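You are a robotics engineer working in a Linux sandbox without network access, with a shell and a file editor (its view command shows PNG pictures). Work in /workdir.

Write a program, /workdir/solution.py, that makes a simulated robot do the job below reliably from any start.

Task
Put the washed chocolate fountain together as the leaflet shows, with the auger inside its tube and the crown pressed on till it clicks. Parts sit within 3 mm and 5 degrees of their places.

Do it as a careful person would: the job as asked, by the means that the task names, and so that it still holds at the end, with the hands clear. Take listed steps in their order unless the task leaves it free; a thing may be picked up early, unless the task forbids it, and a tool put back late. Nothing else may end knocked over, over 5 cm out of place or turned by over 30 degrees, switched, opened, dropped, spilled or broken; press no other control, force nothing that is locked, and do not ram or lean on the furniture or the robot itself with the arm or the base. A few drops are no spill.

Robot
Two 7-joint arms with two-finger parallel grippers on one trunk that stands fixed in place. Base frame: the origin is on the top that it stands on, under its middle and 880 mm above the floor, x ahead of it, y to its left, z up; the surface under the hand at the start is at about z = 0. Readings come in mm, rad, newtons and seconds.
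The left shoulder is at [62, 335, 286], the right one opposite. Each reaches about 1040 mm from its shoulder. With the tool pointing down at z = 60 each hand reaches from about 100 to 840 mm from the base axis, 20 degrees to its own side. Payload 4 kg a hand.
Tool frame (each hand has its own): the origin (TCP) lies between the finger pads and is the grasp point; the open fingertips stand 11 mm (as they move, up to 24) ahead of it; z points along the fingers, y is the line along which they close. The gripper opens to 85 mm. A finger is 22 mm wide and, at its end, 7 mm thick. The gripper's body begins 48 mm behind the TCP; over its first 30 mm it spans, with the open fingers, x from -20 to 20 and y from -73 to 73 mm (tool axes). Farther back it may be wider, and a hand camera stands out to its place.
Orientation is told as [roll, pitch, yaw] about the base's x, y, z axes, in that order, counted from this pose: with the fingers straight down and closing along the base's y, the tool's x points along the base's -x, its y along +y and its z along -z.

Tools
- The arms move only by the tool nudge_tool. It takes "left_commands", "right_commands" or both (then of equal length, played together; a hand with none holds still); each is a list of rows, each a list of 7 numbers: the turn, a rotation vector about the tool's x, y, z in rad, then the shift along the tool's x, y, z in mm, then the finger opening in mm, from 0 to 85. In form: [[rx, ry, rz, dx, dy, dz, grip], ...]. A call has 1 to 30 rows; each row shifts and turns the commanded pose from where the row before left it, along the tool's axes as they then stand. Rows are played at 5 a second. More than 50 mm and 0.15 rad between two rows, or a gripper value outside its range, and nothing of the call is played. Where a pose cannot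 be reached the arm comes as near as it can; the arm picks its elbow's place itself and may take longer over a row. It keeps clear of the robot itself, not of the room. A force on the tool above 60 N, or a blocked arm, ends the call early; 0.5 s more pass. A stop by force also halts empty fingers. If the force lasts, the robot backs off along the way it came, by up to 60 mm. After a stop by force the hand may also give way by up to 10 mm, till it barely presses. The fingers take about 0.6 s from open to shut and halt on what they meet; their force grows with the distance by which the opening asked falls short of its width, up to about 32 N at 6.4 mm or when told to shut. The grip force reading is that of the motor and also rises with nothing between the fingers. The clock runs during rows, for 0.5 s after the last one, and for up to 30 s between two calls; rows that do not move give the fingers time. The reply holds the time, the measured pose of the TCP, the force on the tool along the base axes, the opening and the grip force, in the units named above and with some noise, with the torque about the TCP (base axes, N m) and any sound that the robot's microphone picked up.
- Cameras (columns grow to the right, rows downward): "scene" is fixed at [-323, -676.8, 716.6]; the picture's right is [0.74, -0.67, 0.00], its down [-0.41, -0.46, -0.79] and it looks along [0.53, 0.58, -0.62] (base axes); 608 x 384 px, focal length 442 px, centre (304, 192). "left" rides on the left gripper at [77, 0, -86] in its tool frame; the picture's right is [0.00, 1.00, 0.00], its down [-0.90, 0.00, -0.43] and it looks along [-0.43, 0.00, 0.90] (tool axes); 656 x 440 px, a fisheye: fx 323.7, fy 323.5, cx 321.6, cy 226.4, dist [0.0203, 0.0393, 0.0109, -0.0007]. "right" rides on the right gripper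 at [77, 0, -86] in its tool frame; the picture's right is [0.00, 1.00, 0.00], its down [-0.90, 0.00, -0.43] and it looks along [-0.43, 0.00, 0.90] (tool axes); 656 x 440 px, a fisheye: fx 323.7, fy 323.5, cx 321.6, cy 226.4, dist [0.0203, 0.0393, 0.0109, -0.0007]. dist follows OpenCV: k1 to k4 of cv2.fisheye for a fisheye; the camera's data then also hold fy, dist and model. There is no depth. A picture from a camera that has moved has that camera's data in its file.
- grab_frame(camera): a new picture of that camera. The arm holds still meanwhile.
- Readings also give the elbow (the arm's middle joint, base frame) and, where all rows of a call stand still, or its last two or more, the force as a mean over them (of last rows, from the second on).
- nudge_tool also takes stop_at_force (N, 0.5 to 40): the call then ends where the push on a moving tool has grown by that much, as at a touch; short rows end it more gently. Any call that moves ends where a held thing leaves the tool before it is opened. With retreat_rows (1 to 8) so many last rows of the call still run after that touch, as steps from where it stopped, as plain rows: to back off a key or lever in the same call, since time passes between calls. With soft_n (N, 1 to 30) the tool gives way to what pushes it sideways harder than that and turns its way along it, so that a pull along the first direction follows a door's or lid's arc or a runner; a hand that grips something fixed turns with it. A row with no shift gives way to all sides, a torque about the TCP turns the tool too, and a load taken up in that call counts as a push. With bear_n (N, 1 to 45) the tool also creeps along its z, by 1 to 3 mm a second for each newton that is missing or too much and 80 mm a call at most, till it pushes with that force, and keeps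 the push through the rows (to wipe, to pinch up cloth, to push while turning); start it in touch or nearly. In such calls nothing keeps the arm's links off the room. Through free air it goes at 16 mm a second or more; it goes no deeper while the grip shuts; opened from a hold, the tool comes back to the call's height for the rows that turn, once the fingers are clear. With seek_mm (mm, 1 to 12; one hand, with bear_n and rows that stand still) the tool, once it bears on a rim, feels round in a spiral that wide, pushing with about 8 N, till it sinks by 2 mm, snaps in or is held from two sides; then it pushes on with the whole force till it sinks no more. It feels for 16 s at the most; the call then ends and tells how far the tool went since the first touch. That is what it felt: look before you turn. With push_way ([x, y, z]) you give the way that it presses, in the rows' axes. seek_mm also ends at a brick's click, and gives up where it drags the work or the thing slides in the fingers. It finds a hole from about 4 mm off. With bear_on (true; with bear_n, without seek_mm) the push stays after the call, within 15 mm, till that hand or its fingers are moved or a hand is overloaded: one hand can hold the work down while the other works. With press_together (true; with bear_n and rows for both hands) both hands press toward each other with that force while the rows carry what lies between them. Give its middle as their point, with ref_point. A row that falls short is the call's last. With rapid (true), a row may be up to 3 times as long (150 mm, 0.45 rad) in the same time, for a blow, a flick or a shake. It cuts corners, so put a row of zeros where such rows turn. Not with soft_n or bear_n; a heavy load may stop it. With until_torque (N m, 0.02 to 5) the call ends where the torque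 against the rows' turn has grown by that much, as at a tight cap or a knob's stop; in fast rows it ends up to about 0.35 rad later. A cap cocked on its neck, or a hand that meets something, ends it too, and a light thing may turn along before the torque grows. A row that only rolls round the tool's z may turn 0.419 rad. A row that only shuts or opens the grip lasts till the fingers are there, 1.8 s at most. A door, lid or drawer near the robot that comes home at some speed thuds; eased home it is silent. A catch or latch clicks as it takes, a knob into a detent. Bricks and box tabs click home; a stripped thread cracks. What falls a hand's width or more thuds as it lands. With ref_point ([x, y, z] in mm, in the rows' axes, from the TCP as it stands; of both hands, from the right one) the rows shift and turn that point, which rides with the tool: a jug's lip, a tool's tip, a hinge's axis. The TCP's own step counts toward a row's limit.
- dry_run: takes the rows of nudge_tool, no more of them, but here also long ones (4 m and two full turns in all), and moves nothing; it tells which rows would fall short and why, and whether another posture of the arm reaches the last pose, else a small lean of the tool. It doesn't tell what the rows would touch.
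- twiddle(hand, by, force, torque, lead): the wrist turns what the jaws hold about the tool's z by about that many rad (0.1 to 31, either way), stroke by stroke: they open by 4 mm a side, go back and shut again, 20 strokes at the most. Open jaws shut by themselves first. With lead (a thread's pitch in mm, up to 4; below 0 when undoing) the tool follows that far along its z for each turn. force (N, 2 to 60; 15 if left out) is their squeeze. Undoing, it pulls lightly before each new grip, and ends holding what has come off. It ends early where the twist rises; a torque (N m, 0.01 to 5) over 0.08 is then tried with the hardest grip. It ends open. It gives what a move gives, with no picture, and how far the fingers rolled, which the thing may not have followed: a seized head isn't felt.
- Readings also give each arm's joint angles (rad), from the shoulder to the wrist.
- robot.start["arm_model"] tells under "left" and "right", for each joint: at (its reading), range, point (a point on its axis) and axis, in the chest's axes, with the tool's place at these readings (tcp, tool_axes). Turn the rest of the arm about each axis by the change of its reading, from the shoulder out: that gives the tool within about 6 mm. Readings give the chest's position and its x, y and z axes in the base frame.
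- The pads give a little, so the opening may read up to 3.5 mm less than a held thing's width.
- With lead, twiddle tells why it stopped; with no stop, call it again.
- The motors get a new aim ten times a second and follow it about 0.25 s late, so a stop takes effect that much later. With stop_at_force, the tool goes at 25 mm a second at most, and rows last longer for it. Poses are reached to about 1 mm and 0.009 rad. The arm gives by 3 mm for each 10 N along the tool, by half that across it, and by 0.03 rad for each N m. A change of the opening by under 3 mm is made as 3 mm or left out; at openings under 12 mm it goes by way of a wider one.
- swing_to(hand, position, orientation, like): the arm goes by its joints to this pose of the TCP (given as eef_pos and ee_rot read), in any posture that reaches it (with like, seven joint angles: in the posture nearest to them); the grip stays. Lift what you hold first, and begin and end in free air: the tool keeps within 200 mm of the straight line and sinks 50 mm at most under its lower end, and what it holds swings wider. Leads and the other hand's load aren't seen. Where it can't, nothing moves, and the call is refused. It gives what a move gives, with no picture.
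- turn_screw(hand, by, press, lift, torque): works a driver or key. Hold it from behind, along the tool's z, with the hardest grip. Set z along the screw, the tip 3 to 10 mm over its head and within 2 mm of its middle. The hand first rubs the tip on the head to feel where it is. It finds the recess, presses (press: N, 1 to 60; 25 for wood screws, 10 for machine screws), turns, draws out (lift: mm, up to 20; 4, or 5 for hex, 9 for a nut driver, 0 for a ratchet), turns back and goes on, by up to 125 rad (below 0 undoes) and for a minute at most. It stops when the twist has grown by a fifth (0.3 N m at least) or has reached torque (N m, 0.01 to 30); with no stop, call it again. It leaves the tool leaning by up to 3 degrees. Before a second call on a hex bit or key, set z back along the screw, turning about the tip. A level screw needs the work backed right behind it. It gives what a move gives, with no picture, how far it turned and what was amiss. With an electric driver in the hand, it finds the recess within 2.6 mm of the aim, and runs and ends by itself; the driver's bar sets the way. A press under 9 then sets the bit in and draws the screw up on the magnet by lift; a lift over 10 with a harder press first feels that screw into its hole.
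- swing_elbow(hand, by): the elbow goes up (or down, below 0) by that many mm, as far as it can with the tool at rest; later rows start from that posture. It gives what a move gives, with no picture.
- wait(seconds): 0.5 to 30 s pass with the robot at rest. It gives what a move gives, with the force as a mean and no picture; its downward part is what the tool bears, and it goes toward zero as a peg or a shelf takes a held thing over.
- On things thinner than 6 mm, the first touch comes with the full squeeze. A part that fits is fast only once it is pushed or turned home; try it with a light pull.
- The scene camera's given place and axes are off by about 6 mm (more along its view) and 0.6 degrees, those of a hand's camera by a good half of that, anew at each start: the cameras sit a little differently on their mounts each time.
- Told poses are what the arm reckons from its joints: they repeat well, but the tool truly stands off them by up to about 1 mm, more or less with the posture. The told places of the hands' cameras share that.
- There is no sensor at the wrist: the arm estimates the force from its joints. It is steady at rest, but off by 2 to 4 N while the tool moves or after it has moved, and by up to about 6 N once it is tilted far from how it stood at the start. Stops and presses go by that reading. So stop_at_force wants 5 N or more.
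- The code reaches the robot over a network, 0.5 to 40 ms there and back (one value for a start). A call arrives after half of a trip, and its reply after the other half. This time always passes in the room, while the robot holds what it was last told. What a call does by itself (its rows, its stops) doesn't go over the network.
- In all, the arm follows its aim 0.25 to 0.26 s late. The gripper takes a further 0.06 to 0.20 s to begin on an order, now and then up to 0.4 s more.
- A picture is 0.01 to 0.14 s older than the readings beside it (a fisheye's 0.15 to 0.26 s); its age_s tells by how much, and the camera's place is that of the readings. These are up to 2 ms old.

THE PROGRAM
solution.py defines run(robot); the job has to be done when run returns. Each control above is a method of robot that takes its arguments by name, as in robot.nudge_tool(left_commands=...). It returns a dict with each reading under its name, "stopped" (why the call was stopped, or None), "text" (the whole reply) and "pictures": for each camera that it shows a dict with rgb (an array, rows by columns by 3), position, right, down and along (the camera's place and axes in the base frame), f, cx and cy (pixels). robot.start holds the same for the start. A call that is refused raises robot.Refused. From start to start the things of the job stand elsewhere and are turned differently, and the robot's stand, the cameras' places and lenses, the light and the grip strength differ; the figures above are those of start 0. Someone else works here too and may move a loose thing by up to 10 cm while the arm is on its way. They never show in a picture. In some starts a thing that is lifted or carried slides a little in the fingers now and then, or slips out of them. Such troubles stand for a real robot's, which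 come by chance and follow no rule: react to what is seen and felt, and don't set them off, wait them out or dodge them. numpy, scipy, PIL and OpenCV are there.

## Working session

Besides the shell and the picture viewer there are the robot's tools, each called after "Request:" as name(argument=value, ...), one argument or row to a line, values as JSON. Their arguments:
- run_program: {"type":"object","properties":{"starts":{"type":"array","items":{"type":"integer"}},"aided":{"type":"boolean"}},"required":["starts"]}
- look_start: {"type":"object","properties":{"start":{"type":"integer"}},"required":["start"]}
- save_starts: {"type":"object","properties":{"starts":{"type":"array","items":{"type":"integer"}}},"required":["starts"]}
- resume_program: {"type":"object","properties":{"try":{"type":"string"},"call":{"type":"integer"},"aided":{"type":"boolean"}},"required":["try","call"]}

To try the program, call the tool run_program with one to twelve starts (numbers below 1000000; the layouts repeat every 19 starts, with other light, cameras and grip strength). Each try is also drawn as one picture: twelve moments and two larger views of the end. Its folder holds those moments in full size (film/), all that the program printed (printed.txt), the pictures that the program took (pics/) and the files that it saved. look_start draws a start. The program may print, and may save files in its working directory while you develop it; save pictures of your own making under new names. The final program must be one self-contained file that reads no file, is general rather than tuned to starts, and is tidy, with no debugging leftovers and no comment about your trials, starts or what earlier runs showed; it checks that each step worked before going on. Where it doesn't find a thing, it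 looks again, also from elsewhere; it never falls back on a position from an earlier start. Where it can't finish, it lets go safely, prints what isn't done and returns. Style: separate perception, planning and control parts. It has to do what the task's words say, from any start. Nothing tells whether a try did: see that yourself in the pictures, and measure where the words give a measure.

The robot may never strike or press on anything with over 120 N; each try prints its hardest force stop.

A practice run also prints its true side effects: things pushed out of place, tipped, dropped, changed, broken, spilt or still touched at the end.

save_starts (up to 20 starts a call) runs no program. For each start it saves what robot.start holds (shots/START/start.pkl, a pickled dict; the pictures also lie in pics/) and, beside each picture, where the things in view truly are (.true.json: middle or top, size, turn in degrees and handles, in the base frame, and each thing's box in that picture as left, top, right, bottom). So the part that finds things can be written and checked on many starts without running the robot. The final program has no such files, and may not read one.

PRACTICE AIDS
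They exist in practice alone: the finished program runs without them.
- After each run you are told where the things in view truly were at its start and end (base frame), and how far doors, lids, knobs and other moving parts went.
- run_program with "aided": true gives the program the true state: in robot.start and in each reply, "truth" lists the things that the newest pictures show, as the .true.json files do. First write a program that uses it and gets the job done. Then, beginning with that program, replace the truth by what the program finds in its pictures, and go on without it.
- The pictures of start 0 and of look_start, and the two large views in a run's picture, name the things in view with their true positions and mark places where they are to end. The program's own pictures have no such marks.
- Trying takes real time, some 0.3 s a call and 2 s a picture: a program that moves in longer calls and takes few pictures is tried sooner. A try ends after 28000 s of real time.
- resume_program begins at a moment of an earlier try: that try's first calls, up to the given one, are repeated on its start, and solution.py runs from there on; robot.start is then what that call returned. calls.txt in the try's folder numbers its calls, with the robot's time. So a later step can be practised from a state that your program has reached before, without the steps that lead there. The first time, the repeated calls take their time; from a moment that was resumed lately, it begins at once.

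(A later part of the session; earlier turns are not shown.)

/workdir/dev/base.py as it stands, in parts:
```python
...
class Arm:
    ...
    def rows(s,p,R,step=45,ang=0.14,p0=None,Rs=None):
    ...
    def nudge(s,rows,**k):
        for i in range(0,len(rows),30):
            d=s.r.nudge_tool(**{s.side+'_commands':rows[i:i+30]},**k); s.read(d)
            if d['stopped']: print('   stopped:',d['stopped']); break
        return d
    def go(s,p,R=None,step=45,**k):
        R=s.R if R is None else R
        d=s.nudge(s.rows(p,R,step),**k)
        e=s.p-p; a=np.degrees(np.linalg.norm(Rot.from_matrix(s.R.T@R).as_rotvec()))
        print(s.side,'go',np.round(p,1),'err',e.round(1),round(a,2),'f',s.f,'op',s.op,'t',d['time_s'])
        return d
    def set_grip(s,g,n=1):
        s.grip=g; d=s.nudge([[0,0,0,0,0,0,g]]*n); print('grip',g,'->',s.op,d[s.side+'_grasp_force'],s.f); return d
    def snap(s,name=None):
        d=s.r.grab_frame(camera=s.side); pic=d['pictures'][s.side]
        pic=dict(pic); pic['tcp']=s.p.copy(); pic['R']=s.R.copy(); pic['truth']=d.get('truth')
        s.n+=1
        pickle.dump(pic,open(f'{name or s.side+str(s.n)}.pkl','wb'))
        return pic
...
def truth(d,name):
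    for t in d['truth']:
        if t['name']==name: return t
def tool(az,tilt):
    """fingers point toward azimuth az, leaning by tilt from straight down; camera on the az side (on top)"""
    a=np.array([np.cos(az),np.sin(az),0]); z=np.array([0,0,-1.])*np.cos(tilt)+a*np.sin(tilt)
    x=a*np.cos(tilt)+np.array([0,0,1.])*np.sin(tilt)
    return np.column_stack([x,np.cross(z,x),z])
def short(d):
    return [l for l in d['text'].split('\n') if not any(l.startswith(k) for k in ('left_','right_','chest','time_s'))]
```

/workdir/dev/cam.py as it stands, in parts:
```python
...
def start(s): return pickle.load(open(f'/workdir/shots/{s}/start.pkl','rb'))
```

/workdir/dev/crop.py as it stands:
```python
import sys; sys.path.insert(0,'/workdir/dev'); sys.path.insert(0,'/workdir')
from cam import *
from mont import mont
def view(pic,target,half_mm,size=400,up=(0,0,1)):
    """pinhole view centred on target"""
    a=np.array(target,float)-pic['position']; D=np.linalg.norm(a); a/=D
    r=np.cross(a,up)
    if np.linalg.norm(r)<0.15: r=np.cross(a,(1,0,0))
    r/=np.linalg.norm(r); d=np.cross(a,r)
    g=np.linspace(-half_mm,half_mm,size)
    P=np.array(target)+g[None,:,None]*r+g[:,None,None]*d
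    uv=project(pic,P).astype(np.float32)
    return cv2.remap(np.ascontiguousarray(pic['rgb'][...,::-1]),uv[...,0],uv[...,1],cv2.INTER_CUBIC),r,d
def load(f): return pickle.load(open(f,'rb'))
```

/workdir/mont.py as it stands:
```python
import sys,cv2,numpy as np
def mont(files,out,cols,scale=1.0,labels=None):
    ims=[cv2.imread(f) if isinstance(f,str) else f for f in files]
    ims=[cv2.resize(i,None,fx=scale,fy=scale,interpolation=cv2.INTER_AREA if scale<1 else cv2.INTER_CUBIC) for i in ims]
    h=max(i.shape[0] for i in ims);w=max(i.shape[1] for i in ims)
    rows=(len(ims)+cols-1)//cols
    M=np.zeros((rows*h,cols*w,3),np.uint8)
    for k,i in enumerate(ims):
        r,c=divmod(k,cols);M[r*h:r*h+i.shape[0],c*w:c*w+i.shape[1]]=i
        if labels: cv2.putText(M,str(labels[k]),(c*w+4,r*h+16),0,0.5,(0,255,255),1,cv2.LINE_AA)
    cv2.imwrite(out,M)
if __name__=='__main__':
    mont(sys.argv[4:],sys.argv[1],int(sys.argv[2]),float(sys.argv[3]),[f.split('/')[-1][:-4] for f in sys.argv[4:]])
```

```bash
cd /workdir; head -42 runs/004_start0/printed.txt | cut -c1-700; python3 -c "
import sys; sys.path.insert(0,'dev')
from crop import *
N=['g0','g1','g2','g3','g5','g7','g3r','g5r']
mont([load(f'runs/004_start0/{n}.pkl')['rgb'][...,::-1] for n in N],'v/a.png',4,0.72,N)
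"
```

```text
right go [ 290 -443  244] err [-0.4  0.2 -0.5] 0.18 f [ 0.7 -0.3 -0.3] op 85.1 t 1.0
   J [-0.784, -0.04, -0.305, 2.119, -0.016, 1.059, -2.658] [43.2, -321.1, 705.9] ["right joints allow a turn about the tool's z of: [0.349, -5.585]"]
[ 289.8 -442.9  243.6]
[ 289.8 -442.9  243.5]
[ 289.8 -442.9  243.5]
[ 289.8 -442.9  243.5]
[ 289.4 -443.6  243.4]
[ 288.6 -442.9  243.2]
[ 288.7 -443.   243.2]
{'stopped': None, 'text': 'right hand would fall short: row 1 (row 1: joint 6, 7 at its end (1 is at the shoulder); short by 52.0 mm and 0.314 rad; another posture of the arm reaches the last pose)', 'right hand would fall short': 'row 1 (row 1: joint 6, 7 at its end (1 is at the shoulder); short by 52.0 mm and 0.314 rad; another posture of the arm reaches the last pose)', 'pictures': {}}
every row is in reach
right hand would fall short: row 2, 3 (row 2: joint 4 at its end (1 is at the shoulder); short by 47.0 mm and 0.0 rad; no clear posture reaches the last pose from here; it does with the tool turned by [0.367, 0.367, 0.0] rad about the base axes)
right go [ 290 -200  300] err [ -0.5 -50.2 -11.8] 18.38 f [ 0.4 -0.5  0.5] op 85.1 t 9.0
   J [-2.009, -1.143, -0.668, 2.025, -0.689, 2.049, -3.063] [217.0, 20.9, 457.1] ['right hand out of reach, approached as far as the arm can: row 10 (row 10: joint 6, 7 at its end (1 is at the shoulder); short by 10.0 mm and 0.052 rad)', "right joints allow a turn about the tool's z of: [0.0, -6.283]"]
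right go [290 -60 300] err [  -1.6 -189.5  -11.8] 48.36 f [ 0.6 -0.4  0.4] op 85.1 t 9.8
   J [-2.005, -1.143, -0.667, 2.026, -0.689, 2.049, -3.063] [216.0, 22.2, 457.1] ['right hand out of reach, approached as far as the arm can: row 1 (row 1: joint 6, 7 at its end (1 is at the shoulder); short by 27.0 mm and 0.122 rad)', "right joints allow a turn about the tool's z of: [0.0, -6.283]"]
left go [290 260 290] err [0.1 0.1 0.3] 0.41 f [ 0.3 -1.8 -1.2] op 85.1 t 12.7
   J [0.255, -0.136, -0.024, 2.04, -0.007, 1.236, 1.29] [6.3, 350.1, 703.0] ["left joints allow a turn about the tool's z of: [1.745, -4.363]"]
left go [290 160 290] err [-0.6 -0.1 -0.5] 0.72 f [-0.9  1.6 -3.6] op 85.1 t 14.4
   J [0.164, -0.035, 0.36, 2.278, -0.803, 1.223, 2.185] [49.0, 337.8, 706.1] ["left joints allow a turn about the tool's z of: [0.873, -5.236]"]
wall 10.968235731124878
wall 4.793681859970093
right go [ 280 -100  200] err [   7.9 -150.3   87.2] 97.86 f [ 0.8 -0.4  0.7] op 85.1 t 15.2
   J [-2.007, -1.145, -0.665, 2.03, -0.688, 2.049, -3.065] [217.0, 21.1, 456.1] ['right hand out of reach, approached as far as the arm can: row 1 (row 1: joint 6, 7 at its end (1 is at the shoulder); short by 13.0 mm and 0.122 rad)', "right joints allow a turn about the tool's z of: [0.0, -6.283]"]
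left go [290 120 260] err [-0.5 -1.   0.4] 0.3 f [-3.6  2.9 -4.6] op 85.1 t 17.2
   J [-0.651, 0.663, -0.346, 2.501, -1.171, 1.208, 3.054] [261.2, 490.0, 618.7] ["left joints allow a turn about the tool's z of: [0.0, -6.283]"]
grip 42 -> 41.9 0.1 [ 0.7 -0.5  0.7]
right go [ 280 -100  200] err [   7.2 -149.5   86.3] 17.98 f [ 1.1 -0.6  1. ] op 41.9 t 19.1
   J [-2.005, -1.147, -0.665, 2.035, -0.688, 2.047, -3.065] [216.2, 22.2, 455.1] ['right hand out of reach, approached as far as the arm can: row 1 (row 1: joint 6, 7 at its end (1 is at the shoulder); short by 43.0 mm and 0.07 rad)', "right joints allow a turn about the tool's z of: [0.0, -6.283]"]
grip 0 -> 0.0 24.2 [ 1.1 -0.4  0.8]
grip 85 -> 85.1 0.1 [ 1.1 -0.4  0.8]
right go [ 280 -100  200] err [0.3 0.1 0.1] 0.21 f [-0.2 -0.5 -0.5] op 85.1 t 24.1
   J [-1.489, -1.185, -1.054, 2.035, -0.977, 1.815, -2.576] [19.0, 60.1, 439.0] ["right joints allow a turn about the tool's z of: [0.524, -6.283]"]
grip 42 -> 41.6 0.1 [-0.4 -0.6 -0.4]
left go [280 300 200] err [0.2 1.3 0.2] 0.66 f [-1.2  0.5 -3. ] op 85.1 t 27.3
   J [-0.808, 0.311, -0.103, 2.288, -0.597, 1.182, 2.676] [145.0, 425.9, 687.0] ["left joints allow a turn about the tool's z of: [3.142, -6.283]"]
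left go [264 431  60] err [ 0.6  0.8 -0.5] 0.44 f [-1.3  1.6 -3. ] op 85.1 t 29.0
   J [-1.185, 0.813, -0.26, 2.082, -0.291, 0.946, 2.773] [169.1, 615.0, 576.0] ["left joints allow a turn about the tool's z of: [2.094, -6.283]"]
left go [397 379  60] err [ 0.9 -0.7  0.6] 0.39 f [-1.6  0.6 -4.1] op 85.1 t 30.3
   J [-1.162, 0.838, -0.496, 2.239, -0.866, 0.52, 2.665] [176.9, 616.9, 570.0] ["left joints allow a turn about the tool's z of: [2.443, -6.109]"]
left go [397 191  60] err [2.  0.3 0.8] 0.3 f [-1.4  1.4 -3.3] op 85.1 t 32.8
   J [-1.026, 1.602, -1.487, 2.531, -1.056, -0.859, 2.52] [269.1, 695.9, 279.1] ["left joints allow a turn about the tool's z of: [0.0, 0.0]"]
```

View /workdir/v/a.png

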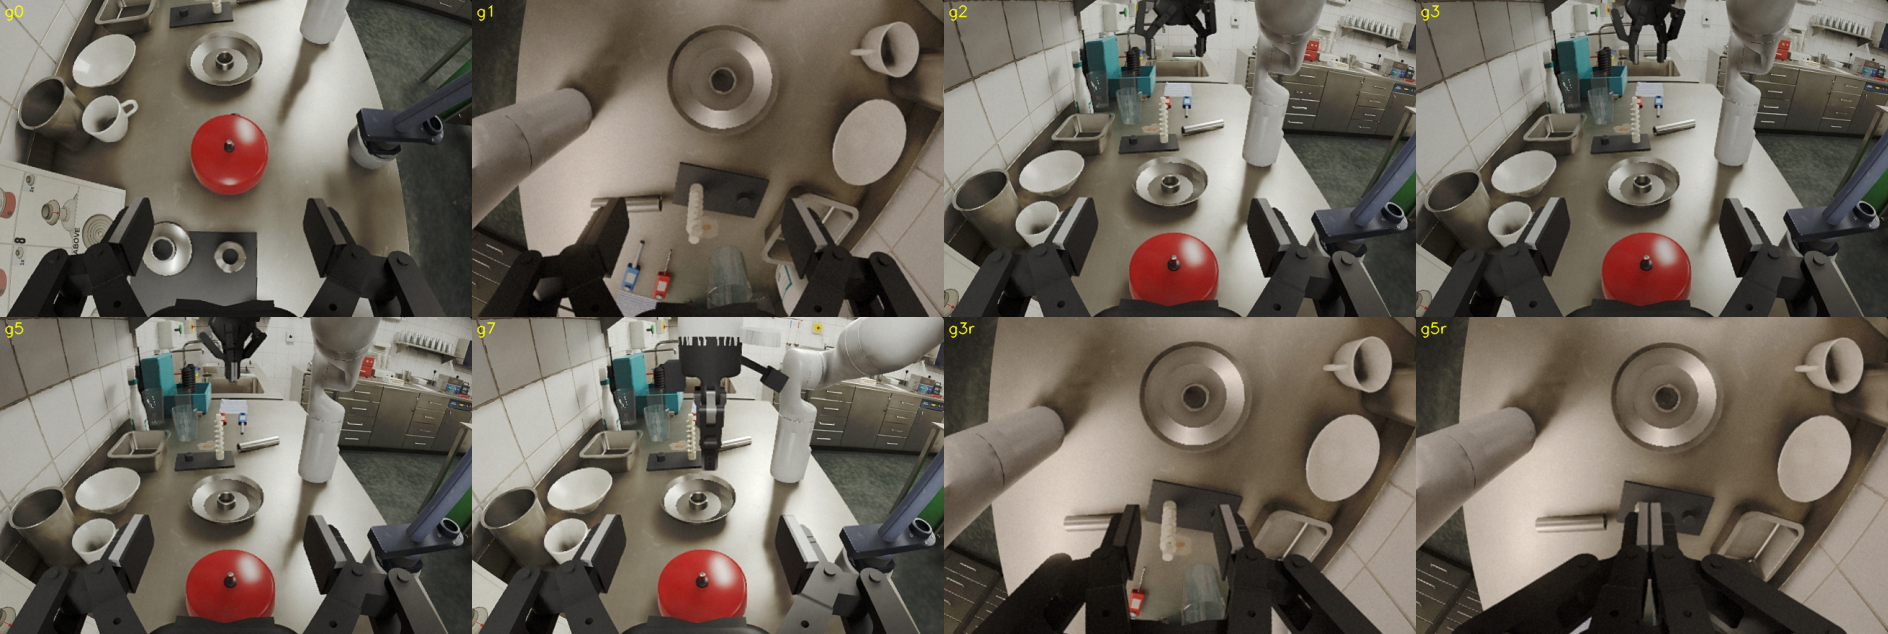

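```bash
cd /workdir; cat > dev/kin0.py <<'E'
import sys; sys.path.insert(0,'/workdir/dev')
from base import *
from cam import start
class Kin:
    def __init__(s,m,chest):
        s.at=np.array(m['at']); s.pt=np.array(m['point'])+chest; s.ax=np.array(m['axis']); s.ax/=np.linalg.norm(s.ax,axis=1)[:,None]
        s.tcp=np.array(m['tcp'])+chest; s.R=np.array(m['tool_axes']).T; s.lim=np.array(m['range'])
    def fk(s,q):
        R=np.eye(3); t=np.zeros(3); P=[];A=[]
        for i in range(7):
            P.append(R@s.pt[i]+t); A.append(R@s.ax[i])
            Ri=cv2.Rodrigues(s.ax[i]*(q[i]-s.at[i]))[0]
            t=t+R@(s.pt[i]-Ri@s.pt[i]); R=R@Ri
        return R@s.tcp+t,R@s.R,np.array(P),np.array(A)
    def step(s,q,p,R,it=5,w=np.ones(7),pull=0,rest=None):
        for k in range(it):
            pp,RR,P,A=s.fk(q)
            J=np.vstack([np.cross(A,pp-P).T/1000,A.T]); e=np.r_[(p-pp)/1000,cv2.Rodrigues(R@RR.T)[0].ravel()]
            Jw=J*w; Ji=(Jw.T@np.linalg.inv(Jw@Jw.T+1e-5*np.eye(6)))*w[:,None]
            dq=Ji@e
            if pull and k<it-2: dq+=pull*(np.eye(7)-Ji@J)@(rest-q)
            q=np.clip(q+dq,s.lim[:,0],s.lim[:,1])
        return q
    def line(s,q,p,R,**k):
        p0,R0_,_,_=s.fk(q); rv=Rot.from_matrix(R0_.T@R).as_rotvec(); n=int(max(np.linalg.norm(p-p0)/20,np.linalg.norm(rv)/0.07))+1
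        for i in range(1,n+1): q=s.step(q,p0+(p-p0)*i/n,R0_@Rot.from_rotvec(rv*i/n).as_matrix(),**k)
        return q
if __name__=='__main__':
    np.set_printoptions(precision=3,suppress=True,linewidth=200)
    d=start(0); D=np.radians
    K=Kin(d['arm_model']['left'],np.array(d['chest position']))
    data=[([290,260,290],-90,0,[0.255, -0.136, -0.024, 2.04, -0.007, 1.236, 1.29]),([290,160,290],-90,45,[0.164, -0.035, 0.36, 2.278, -0.803, 1.223, 2.185]),
    ([290,120,260],-90,80,[-0.651, 0.663, -0.346, 2.501, -1.171, 1.208, 3.054]),([280,300,200],-90,45,[-0.808, 0.311, -0.103, 2.288, -0.597, 1.182, 2.676]),
    ([264,431,60],-90,45,[-1.185, 0.813, -0.26, 2.082, -0.291, 0.946, 2.773]),([397,379,60],-60,45,[-1.162, 0.838, -0.496, 2.239, -0.866, 0.52, 2.665]),([397,191,60],-60,45,[-1.026, 1.602, -1.487, 2.531, -1.056, -0.859, 2.52])]
    q=K.at
    for p,az,t,qm in data:
        print('real   ',np.array(qm),K.fk(np.array(qm))[0]-p)
        print('minnorm',K.line(q,np.array(p,float),tool(D(az),D(t))))
        print('pull   ',K.line(q,np.array(p,float),tool(D(az),D(t)),pull=0.01,rest=K.at))
        q=np.array(qm)
E
python3 dev/kin0.py
```

```text
real    [ 0.255 -0.136 -0.024  2.04  -0.007  1.236  1.29 ] [0.016 0.497 0.341]
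minnorm [ 0.265 -0.134 -0.021  2.04  -0.003  1.236  1.286]
pull    [ 0.251 -0.134 -0.033  2.039 -0.005  1.236  1.289]
real    [ 0.164 -0.035  0.36   2.278 -0.803  1.223  2.185] [-0.327  0.077 -0.655]
minnorm [ 0.163 -0.034  0.37   2.284 -0.813  1.226  2.198]
pull    [ 0.141 -0.034  0.349  2.283 -0.813  1.227  2.199]
real    [-0.651  0.663 -0.346  2.501 -1.171  1.208  3.054] [-0.624 -0.585  0.221]
minnorm [-0.201  0.628  0.262  2.516 -1.163  1.542  3.054]
pull    [-0.216  0.626  0.241  2.516 -1.164  1.53   3.054]
real    [-0.808  0.311 -0.103  2.288 -0.597  1.182  2.676] [-0.167  1.185  0.314]
minnorm [-0.797  0.309 -0.102  2.287 -0.596  1.18   2.676]
pull    [-0.682  0.304  0.039  2.291 -0.616  1.207  2.717]
real    [-1.185  0.813 -0.26   2.082 -0.291  0.946  2.773] [ 0.6    0.597 -0.47 ]
minnorm [-1.     0.788  0.009  2.093 -0.467  1.016  2.985]
pull    [-0.937  0.787  0.096  2.096 -0.515  1.044  3.046]
real    [-1.162  0.838 -0.496  2.239 -0.866  0.52   2.665] [ 0.889 -1.531  0.703]
minnorm [-1.173  0.843 -0.498  2.242 -0.873  0.517  2.679]
pull    [-1.1    0.814 -0.395  2.245 -0.965  0.581  2.771]
real    [-1.026  1.602 -1.487  2.531 -1.056 -0.859  2.52 ] [1.951 0.198 0.862]
minnorm [-1.012  1.483 -1.38   2.531 -0.953 -0.732  2.395]
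pull    [-0.998  1.396 -1.297  2.531 -0.852 -0.635  2.285]
```

```bash
cd /workdir; cat >> dev/base.py <<'E'
D=np.radians
def J(a): print('   J',a.last[a.side+'_joint angles'],[s for s in short(a.last) if 'allow' not in s])
def exact(a,p,R=None,n=3):
    R=a.R if R is None else R
    for i in range(n):
        if np.linalg.norm(a.p-p)<0.35 and np.linalg.norm(Rot.from_matrix(a.R.T@R).as_rotvec())<0.003: break
        a.nudge(a.rows(p,R))
    print('   exact',(a.p-p).round(1),np.degrees(Rot.from_matrix(a.R.T@R).as_rotvec()).round(2),i)
def down(a,dz,f=6):
    n=int(np.ceil(dz/4)); v=a.R.T@np.array([0,0,-dz/n])
    d=a.nudge([[0,0,0,*map(float,v),a.grip]]*n,stop_at_force=f); print('   down ->',a.p,a.f,a.op,[s for s in short(d) if 'allow' not in s]); return d
def where(a,n):
    t=truth(a.last,n); print('   truth',n,t and (t['centre'],t['yaw'],t['tilt'],t['foot_top_z'])); return t and np.array(t['centre'])
def probe(a,amp=3):
    p=a.p.copy()
    for v in ([amp,0,0],[-2*amp,0,0],[amp,0,0],[0,amp,0],[0,-2*amp,0],[0,amp,0]):
        a.nudge([[0,0,0,*map(float,a.R.T@np.array(v)/2),a.grip]]*2); print('     probe',v,(a.p-p).round(1),a.f)
E
cat > dev/e4.py <<'E'
def run(robot):
    L=Arm(robot,'left'); A=Arm(robot,'right'); A.last=robot.start
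    A.go([290,-443,244]); A.go([300,-300,244],tool(D(-60),0)); R=tool(D(-60),0)
    A.go([321,-179,120],R); A.grip=60; A.snap('b0')
    A.nudge([[0,0,0,0,0,0,60]])
    c=where(A,'fountain bowl'); b=where(A,'fountain motor base'); b=np.array([282,34,0])
    exact(A,[c[0],c[1],45],R); down(A,30); z=A.p[2]
    A.go([c[0],c[1],z+5],R); exact(A,[c[0],c[1],z+5],R); A.set_grip(0,2); A.snap('b1')
    A.go([c[0],c[1],125],R); A.snap('b2'); where(A,'fountain bowl')
    A.go([b[0],b[1],125],R); exact(A,[b[0],b[1],115],R); A.snap('b3'); where(A,'fountain bowl')
    down(A,50); where(A,'fountain bowl'); probe(A,2); A.snap('b4')
    A.set_grip(60,2); A.go([b[0],b[1],170],R); A.snap('b5'); A.nudge([[0,0,0,0,0,0,60]]); where(A,'fountain bowl'); where(A,'fountain motor base')
    A.go([300,-300,220],R); A.go([326,-449,200],R); A.snap('a0'); A.nudge([[0,0,0,0,0,0,40]]); A.grip=40
    c=where(A,'fountain auger'); exact(A,[c[0],c[1],152],R); A.set_grip(0,2); A.snap('a1')
    A.go([c[0],c[1],190],R,step=15); A.snap('a2'); A.nudge([[0,0,0,0,0,0,0]]); where(A,'fountain auger')
    A.go([300,-350,250],R); A.go([b[0],b[1],250],R); exact(A,[b[0],b[1],234],R); A.snap('a3'); A.nudge([[0,0,0,0,0,0,0]]);where(A,'fountain auger')
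    down(A,40); where(A,'fountain auger'); A.snap('a4')
    A.set_grip(40,2); A.go([b[0],b[1],260],R); A.snap('a5');A.nudge([[0,0,0,0,0,0,40]]); where(A,'fountain auger'); where(A,'fountain bowl')
E
cat dev/base.py dev/e4.py > solution.py
```

```text
(no output)
```

Request:
run_program(
  starts=[10],
  aided=true,
)

```text
start 10: the program ran to its end; ended at 56 s after 57 calls; force stops 0; side effects: none; picture: runs/005_start10/film.png
truly, at the start (base frame, mm): fountain motor base middle [282.0, 34.0, 40.0], turned -97.0 degrees; fountain bowl middle [321.0, -179.0, 16.0], turned 102.0 degrees; fountain auger middle [326.0, -449.0, 76.0], turned -80.0 degrees; fountain tube middle [394.0, -338.0, 71.0], turned -16.0 degrees; spacer collar middle [242.0, 436.0, 17.0], turned 27.0 degrees; large fountain tier middle [380.0, 371.0, 23.0], turned -87.0 degrees; middle fountain tier middle [402.0, 212.0, 23.0], turned -87.0 degrees; small fountain tier middle [277.0, 289.0, 23.0], turned -87.0 degrees; fountain crown middle [278.0, 163.0, 20.0], turned -114.0 degrees; fountain peg board middle [371.0, -441.0, 14.0], turned -80.0 degrees; beaker middle [450.0, -560.0, 55.0], turned -90.0 degrees; small shallow steel pan middle [560.0, -400.0, 33.0], turned -90.0 degrees; spray bottle middle [620.0, -560.0, 135.0], turned 110.0 degrees; highball glass middle [480.0, -690.0, 73.0], turned -90.0 degrees; probe thermometer middle [327.0, -673.0, 9.0], turned -86.0 degrees; hardness meter middle [247.0, -673.0, 9.0], turned -93.0 degrees
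truly, at the end (base frame, mm): fountain motor base middle [282.0, 34.0, 40.0], turned -97.0 degrees; fountain bowl middle [282.0, 34.0, 71.0], turned 102.0 degrees; fountain auger middle [282.0, 34.0, 127.0], turned -78.0 degrees; fountain tube middle [394.0, -338.0, 71.0], turned -16.0 degrees; spacer collar middle [242.0, 436.0, 17.0], turned 27.0 degrees; large fountain tier middle [380.0, 371.0, 23.0], turned -87.0 degrees; middle fountain tier middle [402.0, 212.0, 23.0], turned -87.0 degrees; small fountain tier middle [277.0, 289.0, 23.0], turned -87.0 degrees; fountain crown middle [278.0, 163.0, 20.0], turned -114.0 degrees; coffee cup middle [518.0, -47.0, 33.0], turned -148.0 degrees; fountain tier board middle [342.0, 293.0, 4.0], turned -87.0 degrees; cutlery pot middle [625.0, -40.0, 65.0], turned -90.0 degrees; chocolate fountain leaflet middle [578.0, 313.0, 133.0], turned -91.0 degrees; soup bowl middle [575.0, -195.0, 28.0], turned 64.0 degrees
truly, parts that move: spoon drawer slides from 0 (shut) to 368 (open) mm: 0 at the start, 0 to 0 on the way, 0 at the end; fork drawer slides from 0 (shut) to 368 (open) mm: 0 at the start, 0 to 0 on the way, 0 at the end
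 the force on the tool changed by as much as was asked; the commanded pose now lies on the row's line, as far along as the tool got
   down -> [282.1  33.9  82.2] [1.1 0.4 0. ] 41.6 ["stopped in row 11 (right hand): the force on the tool changed by as much as was asked; the commanded pose now lies on the row's line, as far along as the tool got"]
   truth fountain bowl ([282.0, 34.0, 71.0], 102.0, 0, [55.0, 87.0])
     probe [2, 0, 0] [0.5 0.1 0. ] [-1.5 -1.7  0.3]
     probe [-4, 0, 0] [-0.8  0.1  0.1] [ 2.9 -1.8 -1.1]
     probe [2, 0, 0] [-0.5  0.1 -0.1] [ 0.3 -2.3  1. ]
     probe [0, 2, 0] [-0.5  0.2  0. ] [-0.4 -4.4  0.2]
     probe [0, -4, 0] [ 0.2 -0.2  0. ] [0.6 0.3 0.4]
     probe [0, 2, 0] [0.3 0.  0.3] [ 0.9 -2.  -0.3]
grip 60 -> 60.0 0.1 [1.4 0.5 0.9]
right go [282  34 170] err [-0.1 -0.1  0.4] 0.26 f [ 1.4 -1.2 -1.1] op 60.0 t 32.1
   truth fountain bowl ([282.0, 34.0, 71.0], 102.0, 0, [55.0, 87.0])
   truth fountain motor base ([282.0, 34.0, 40.0], -97.0, 0, [0.0, 80.0])
right go [ 300 -300  220] err [-1.3 -0.4 -1.7] 0.72 f [ 0.8  0.3 -0.2] op 60.0 t 35.1
right go [ 326 -449  200] err [ 0.8 -0.6  0.1] 0.25 f [0.5 1.  0.7] op 60.0 t 36.4
   truth fountain auger ([326.0, -449.0, 76.0], -80.0, 0, [8.0, 143.0])
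   exact [-0.6  0.1  0.7] [-0.4  -0.52 -0.14] 2
grip 0 -> 14.1 37.2 [0.1 0.3 2.4]
right go [ 326. -449.  190.] err [ 0.   0.2 -0.6] 0.48 f [-0.2  0.1 -2.1] op 14.1 t 42.2
   truth fountain auger ([325.0, -448.0, 111.0], -78.0, 1, [44.0, 179.0])
right go [ 300 -350  250] err [-0.1  0.  -0.1] 0.3 f [ 0.  -2.2 -0.4] op 14.1 t 44.0
right go [282  34 250] err [ 1.4 -0.6  2.9] 0.14 f [-0.2 -1.  -0.4] op 14.1 t 47.2
   exact [ 0.2 -0.3 -0.1] [-0.    0.11 -0.08] 2
   truth fountain auger ([282.0, 35.0, 156.0], -78.0, 1, [88.0, 224.0])
   stopped: stopped in row 9 (right hand): the force on the tool changed by as much as was asked; the commanded pose now lies on the row's line, as far along as the tool got
   down -> [282.   33.8 204.8] [ 0.1 -0.3  1.6] 14.1 ["stopped in row 9 (right hand): the force on the tool changed by as much as was asked; the commanded pose now lies on the row's line, as far along as the tool got"]
   truth fountain auger ([282.0, 34.0, 127.0], -78.0, 0, [60.0, 195.0])
grip 40 -> 40.1 0.0 [ 0.4 -0.2  1.1]
right go [282  34 260] err [-0.1 -0.4  0.7] 0.3 f [-0.5 -0.9 -0.6] op 40.1 t 55.3
   truth fountain auger ([282.0, 34.0, 127.0], -78.0, 0, [60.0, 195.0])
   truth fountain bowl ([282.0, 34.0, 71.0], 102.0, 0, [55.0, 87.0])
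```

```bash
cd /workdir; head -24 runs/005_start10/printed.txt | cut -c1-170; cat > dev/e5.py <<'E'
def T(a,n):
    a.r.grab_frame(camera=a.side); a.nudge([[0,0,0,0,0,0,a.grip]]); return where(a,n)
def run(robot):
    L=Arm(robot,'left'); A=Arm(robot,'right'); R=tool(D(-60),0); b=np.array([282,34,0]); A.grip=55
    A.go([300,-300,220],R); A.go([340,-338,150+40],R); A.go([345,-338,160],R); A.go([394,-338,160],R,stop_at_force=8)
    c=np.array([394,-338,71]); exact(A,[c[0],c[1],135],R); A.set_grip(0,2); A.snap('t1')
    A.go([394,-338,150],R); A.go([300,-300,160],R); A.go([290,-200,350],R); A.go([282,34,350],R); exact(A,[282,34,340],R); A.snap('t2'); T(A,'fountain tube')
    down(A,112); down(A,50); T(A,'fountain tube'); probe(A,3)
    A.set_grip(55,2); A.go([282,34,270],R); A.snap('t3'); T(A,'fountain tube')
    A.go([290,-300,260],R)
    R=tool(D(180),0)
    L.go([300,500,250],R); L.go([300,440,120],R)
    # collar, 22 degrees off
    L.snap('c0'); L.grip=60
    R=tool(D(-90),0); L.go([300,440,120],R); L.snap('c1')
E
cat dev/base.py dev/e5.py > solution.py; tail -1 runs/005_start10/calls.txt
```

```text
right go [ 290 -443  244] err [-0.1  0.3  0.4] 0.21 f [ 1.7 -0.3 -0.7] op 85.1 t 0.9
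right go [ 300 -300  244] err [-0.1 -0.4  0.5] 0.31 f [ 0.8 -2.3  0.3] op 85.1 t 4.5
right go [ 321 -179  120] err [ 0.8 -0.6  0.2] 0.08 f [ 0.7 -1.6  0.4] op 85.1 t 6.9
   truth fountain bowl ([321.0, -179.0, 16.0], 102.0, 0, [0.0, 32.0])
   truth fountain motor base ([282.0, 34.0, 40.0], -97.0, 0, [0.0, 80.0])
   exact [-0.3  0.1  0.1] [ 0.    0.   -0.08] 1
   stopped: stopped in row 8 (right hand): the force on the tool changed by as much as was asked; the commanded pose now lies on the row's line, as far along as the tool 
   down -> [ 321.5 -178.6   22.7] [ 0.8 -0.9  1.6] 60.4 ["stopped in row 8 (right hand): the force on the tool changed by as much as was asked; the commanded pose now lie
right go [ 321.  -179.    27.7] err [-1.2 -0.3 -0.2] 0.14 f [ 0.8 -1.  -1. ] op 60.0 t 12.6
   exact [-0.1 -0.4 -0.5] [0.29 0.23 0.21] 2
grip 0 -> 41.6 37.6 [ 0.5 -1.8 -0.6]
right go [ 321. -179.  125.] err [0.  0.4 0.6] 0.24 f [ 1.  -0.4 -2.1] op 41.6 t 17.9
   truth fountain bowl ([321.0, -178.0, 115.0], 102.0, 0, [98.0, 131.0])
right go [282  34 125] err [ 0.8  0.8 -1.3] 0.21 f [ 1.5 -0.2 -2.3] op 41.6 t 19.6
   exact [0.1 0.9 0.7] [0.   0.   0.21] 2
   truth fountain bowl ([282.0, 35.0, 105.0], 102.0, 0, [88.0, 121.0])
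   stopped: stopped in row 11 (right hand): the force on the tool changed by as much as was asked; the commanded pose now lies on the row's line, as far along as the tool
   down -> [282.1  33.9  82.2] [1.1 0.4 0. ] 41.6 ["stopped in row 11 (right hand): the force on the tool changed by as much as was asked; the commanded pose now lies on 
   truth fountain bowl ([282.0, 34.0, 71.0], 102.0, 0, [55.0, 87.0])
     probe [2, 0, 0] [0.5 0.1 0. ] [-1.5 -1.7  0.3]
     probe [-4, 0, 0] [-0.8  0.1  0.1] [ 2.9 -1.8 -1.1]
     probe [2, 0, 0] [-0.5  0.1 -0.1] [ 0.3 -2.3  1. ]
     probe [0, 2, 0] [-0.5  0.2  0. ] [-0.4 -4.4  0.2]
     probe [0, -4, 0] [ 0.2 -0.2  0. ] [0.6 0.3 0.4]
57 56.1 s nudge_tool
```

Request:
resume_program(
  try="runs/005_start10",
  call=57,
  aided=true,
)

```text
start 10: the program ran to its end; ended at 100 s after 40 calls; force stops 0; side effects: none; picture: runs/006_start10/film.png
truly, at the start (base frame, mm): fountain motor base middle [282.0, 34.0, 40.0], turned -97.0 degrees; fountain bowl middle [321.0, -179.0, 16.0], turned 102.0 degrees; fountain auger middle [326.0, -449.0, 76.0], turned -80.0 degrees; fountain tube middle [394.0, -338.0, 71.0], turned -16.0 degrees; spacer collar middle [242.0, 436.0, 17.0], turned 27.0 degrees; large fountain tier middle [380.0, 371.0, 23.0], turned -87.0 degrees; middle fountain tier middle [402.0, 212.0, 23.0], turned -87.0 degrees; small fountain tier middle [277.0, 289.0, 23.0], turned -87.0 degrees; fountain crown middle [278.0, 163.0, 20.0], turned -114.0 degrees; fountain peg board middle [371.0, -441.0, 14.0], turned -80.0 degrees; beaker middle [450.0, -560.0, 55.0], turned -90.0 degrees; small shallow steel pan middle [560.0, -400.0, 33.0], turned -90.0 degrees; spray bottle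 middle [620.0, -560.0, 135.0], turned 110.0 degrees; highball glass middle [480.0, -690.0, 73.0], turned -90.0 degrees; probe thermometer middle [327.0, -673.0, 9.0], turned -86.0 degrees; hardness meter middle [247.0, -673.0, 9.0], turned -93.0 degrees
truly, at the end (base frame, mm): fountain motor base middle [282.0, 34.0, 40.0], turned -97.0 degrees; fountain bowl middle [282.0, 34.0, 71.0], turned 102.0 degrees; fountain auger middle [282.0, 34.0, 127.0], turned -78.0 degrees; fountain tube middle [420.0, -328.0, 48.0], turned -42.0 degrees; spacer collar middle [242.0, 436.0, 17.0], turned 27.0 degrees; large fountain tier middle [380.0, 371.0, 23.0], turned -87.0 degrees; middle fountain tier middle [402.0, 212.0, 23.0], turned -87.0 degrees; small fountain tier middle [277.0, 289.0, 23.0], turned -87.0 degrees; fountain crown middle [278.0, 163.0, 20.0], turned -114.0 degrees; fountain tier board middle [342.0, 293.0, 4.0], turned -87.0 degrees; chocolate fountain leaflet middle [578.0, 313.0, 133.0], turned -91.0 degrees; fountain peg board middle [370.0, -440.0, 14.0], turned -80.0 degrees; beaker middle [450.0, -560.0, 55.0], turned -90.0 degrees; small shallow steel pan middle [561.0, -400.0, 33.0], turned -90.0 degrees; soup bowl middle [575.0, -195.0, 28.0], turned 64.0 degrees; fork drawer middle [96.0, 243.0, -143.0], slid to 0.0 (shut 0.0, open 368.0)
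truly, parts that move: spoon drawer slides from 0 (shut) to 368 (open) mm: 0 at the start, 0 to 0 on the way, 0 at the end; fork drawer slides from 0 (shut) to 368 (open) mm: 0 at the start, 0 to 0 on the way, 0 at the end
right go [ 300 -300  220] err [-1.2  0.   0.5] 0.48 f [0.1 1.4 0.1] op 54.7 t 58.3
right go [ 340 -338  190] err [ 0.8  0.  -0.4] 0.41 f [ 0.6 -0.3  0.8] op 54.7 t 59.2
right go [ 345 -338  160] err [-0.6  0.3  0.1] 0.34 f [ 0.4 -0.9  0.7] op 54.7 t 60.0
right go [ 394 -338  160] err [-0.2  0.  -0.1] 0.36 f [-0.8  0.  -1. ] op 54.7 t 62.5
   exact [0.2 0.7 0.2] [ 0.29 -0.12  0.26] 2
grip 0 -> 0.0 27.0 [ 1.3 -0.5  0. ]
right go [ 394 -338  150] err [-0.4 -0.3  0.3] 0.25 f [ 1.4 -1.1 -0.5] op 0.0 t 66.9
right go [ 300 -300  160] err [-0.2 -0.2  0.2] 0.59 f [ 1.5 -0.5 -0.6] op 0.0 t 68.0
right go [ 290 -200  350] err [ 1.3  0.2 -0.5] 0.52 f [ 0.5 -1.3 -0.9] op 0.0 t 69.5
right go [282  34 350] err [0.1 0.8 0. ] 0.42 f [ 0.5 -2.1  0.2] op 0.0 t 71.4
   exact [ 0.3 -0.4 -0.4] [ 0.23 -0.11  0.09] 2
   truth fountain tube ([420.0, -328.0, 48.0], -42.0, 62, [-5.0, 101.0])
   down -> [282.   34.5 228. ] [1.2 0.4 1.6] 0.0 []
   stopped: stopped in row 5 (right hand): the force on the tool changed by as much as was asked; the commanded pose now lies on the row's line, as far along as the tool got
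   down -> [282.   35.2 218.4] [ 1.2 -0.6  1.3] 0.0 ["stopped in row 5 (right hand): the force on the tool changed by as much as was asked; the commanded pose now lies on the row's line, as far along as the tool got"]
   truth fountain tube ([420.0, -328.0, 48.0], -42.0, 62, [-5.0, 101.0])
     probe [3, 0, 0] [ 2.6 -0.2  0.2] [0.3 0.1 0.1]
     probe [-6, 0, 0] [-3.2 -0.2  0.5] [ 2.2 -0.8  0.4]
     probe [3, 0, 0] [ 0.4 -0.6  0.2] [ 0.8 -0.2 -0.5]
     probe [0, 3, 0] [0.  3.3 0.4] [ 1.2 -0.7 -0.7]
     probe [0, -6, 0] [ 0.  -2.9  0.6] [0.9 0.9 0.5]
     probe [0, 3, 0] [-0.2 -0.4  0.4] [ 1.2 -0.2 -0.1]
grip 55 -> 55.7 0.0 [ 0.9 -0.5 -0.2]
right go [282  34 270] err [ 0.2 -0.3 -0.1] 0.38 f [ 0.5 -0.5 -0.2] op 55.7 t 90.9
   truth fountain tube ([420.0, -328.0, 48.0], -42.0, 62, [-5.0, 101.0])
right go [ 290 -300  260] err [ 1.9  0.9 -0.6] 0.33 f [ 0.6  0.1 -0.7] op 55.7 t 94.6
left go [300 500 250] err [-0.1 -0.2  0.2] 0.16 f [-3.2  0.5 -0.1] op 85.1 t 96.1
left go [300 440 120] err [ 0.1  0.  -0.1] 0.11 f [0.6 0.8 1.6] op 85.1 t 97.4
left go [300 440 120] err [1.2 0.7 0.2] 0.28 f [-0.9  0.4  0.7] op 60.4 t 100.5
```

```bash
cd /workdir; ls runs/006_start10/film; python3 -c "
import sys,glob; sys.path.insert(0,'dev')
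from crop import *
F=sorted(glob.glob('runs/006_start10/film/*'))
ims=[cv2.resize(cv2.imread(f),(656,440)) for f in F[:3]]
ims+=[load(f'runs/005_start10/{n}.pkl')['rgb'][...,::-1] for n in ['b1','b3','b5','a2','a3','a5']]
mont(ims,'v/a.png',3,0.9)
"
```

```text
00_0s.png
01_12s.png
02_18s.png
03_30s.png
04_35s.png
05_47s.png
06_53s.png
07_64s.png
08_70s.png
09_86s.png
10_92s.png
11_100s.png
```

View /workdir/v/a.png

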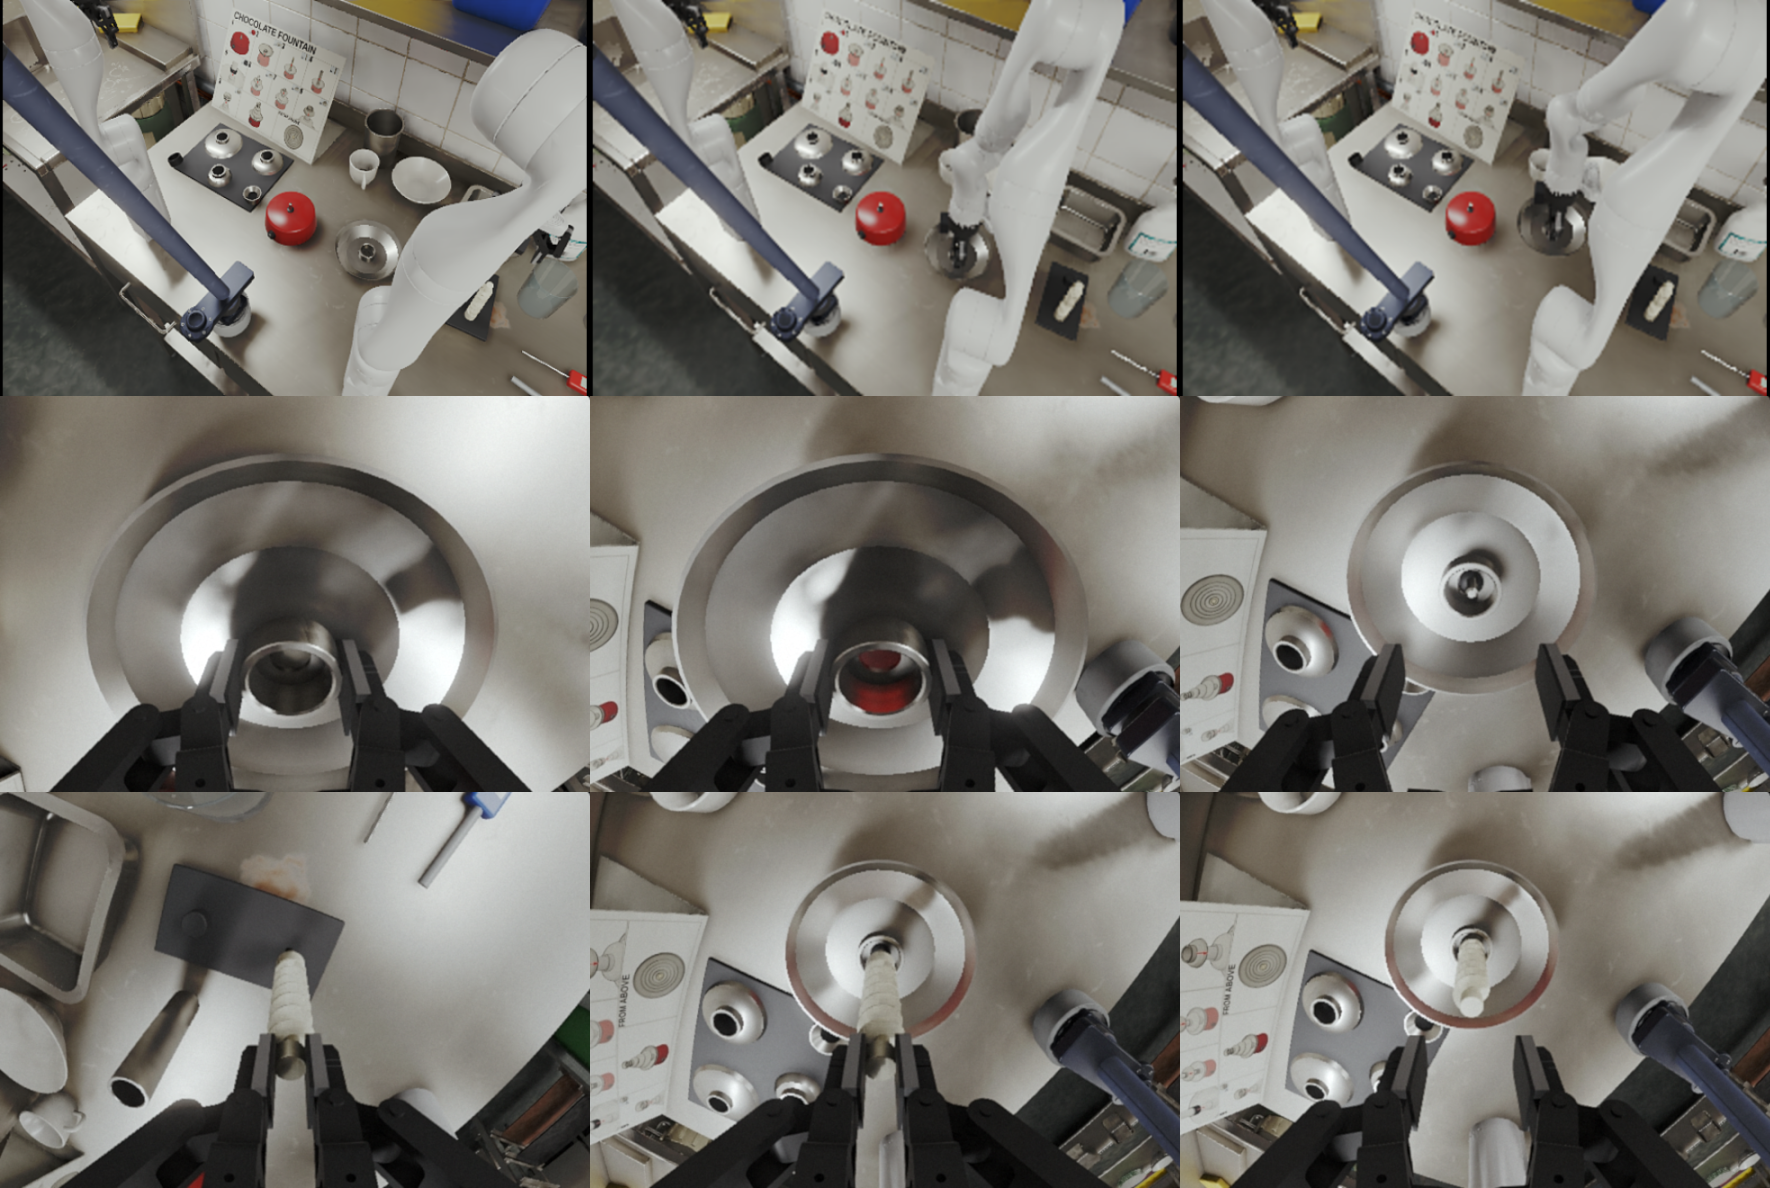

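```bash
cd /workdir; cat > dev/e5.py <<'E'
def T(a,n):
    a.r.grab_frame(camera=a.side); a.nudge([[0,0,0,0,0,0,a.grip]]); return where(a,n)
def ring(L,n,c,zg,R,b,dz):
    L.grip=62; L.go([min(c[0],330),c[1],150],R); L.go([c[0],c[1],100],R); L.snap(n[:5]+'0'); exact(L,[c[0],c[1],zg+12],R); down(L,25); z=L.p[2]+2
    exact(L,[c[0],c[1],max(z,zg)],R); L.set_grip(0,2); L.snap(n[:5]+'1'); z=L.p[2]
    L.go([min(c[0],330),c[1],120],R); L.go([300,200,270],R); L.go([b[0],b[1],270],R); exact(L,[b[0],b[1],z-8+212],R); T(L,n); L.snap(n[:5]+'2')
    down(L,dz); T(L,n); probe(L,2)
def run(robot):
    L=Arm(robot,'left'); A=Arm(robot,'right'); R=tool(D(-60),0); b=np.array([282,34,0]); A.grip=60
    A.go([300,-300,220],R); A.go([345,-338,190],R); A.go([355,-338,168],R); A.go([394,-338,168],R,stop_at_force=8)
    c=np.array([394,-338,71]); exact(A,[c[0],c[1],135],R); A.set_grip(0,2); A.snap('t1')
    A.go([394,-338,150],R); A.go([300,-300,160],R); A.go([290,-200,350],R); A.go([282,34,350],R); exact(A,[282,34,340],R); A.snap('t2'); T(A,'fountain tube')
    down(A,112); down(A,50); T(A,'fountain tube'); probe(A,3)
    A.set_grip(55,2); A.go([282,34,270],R); A.snap('t3'); T(A,'fountain tube')
    A.go([290,-400,260],R)
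    R=tool(D(-90),0); L.go([300,500,250],R)
    ring(L,'large fountain tier',[380,371],42,R,b,120)
    L.set_grip(62,3); L.go([b[0],b[1],270],R); T(L,'large fountain tier')
    ring(L,'middle fountain tier',[402,212],42,R,b,120)
    L.set_grip(62,3); L.go([b[0],b[1],270],R); T(L,'middle fountain tier')
    ring(L,'fountain crown',[278,163],32,R,b,40)
    d=L.nudge([[0,0,0,0,0,0,0]]*10,bear_n=15); print(L.p,L.f,short(d)); T(L,'fountain crown')
    d=L.nudge([[0,0,0,0,0,0,0]]*10,bear_n=30); print(L.p,L.f,short(d)); T(L,'fountain crown')
    L.set_grip(75,3); L.go([b[0],b[1],290],R); T(L,'fountain crown'); L.snap('end')
E
cat dev/base.py dev/e5.py > solution.py
```

```text
(no output)
```

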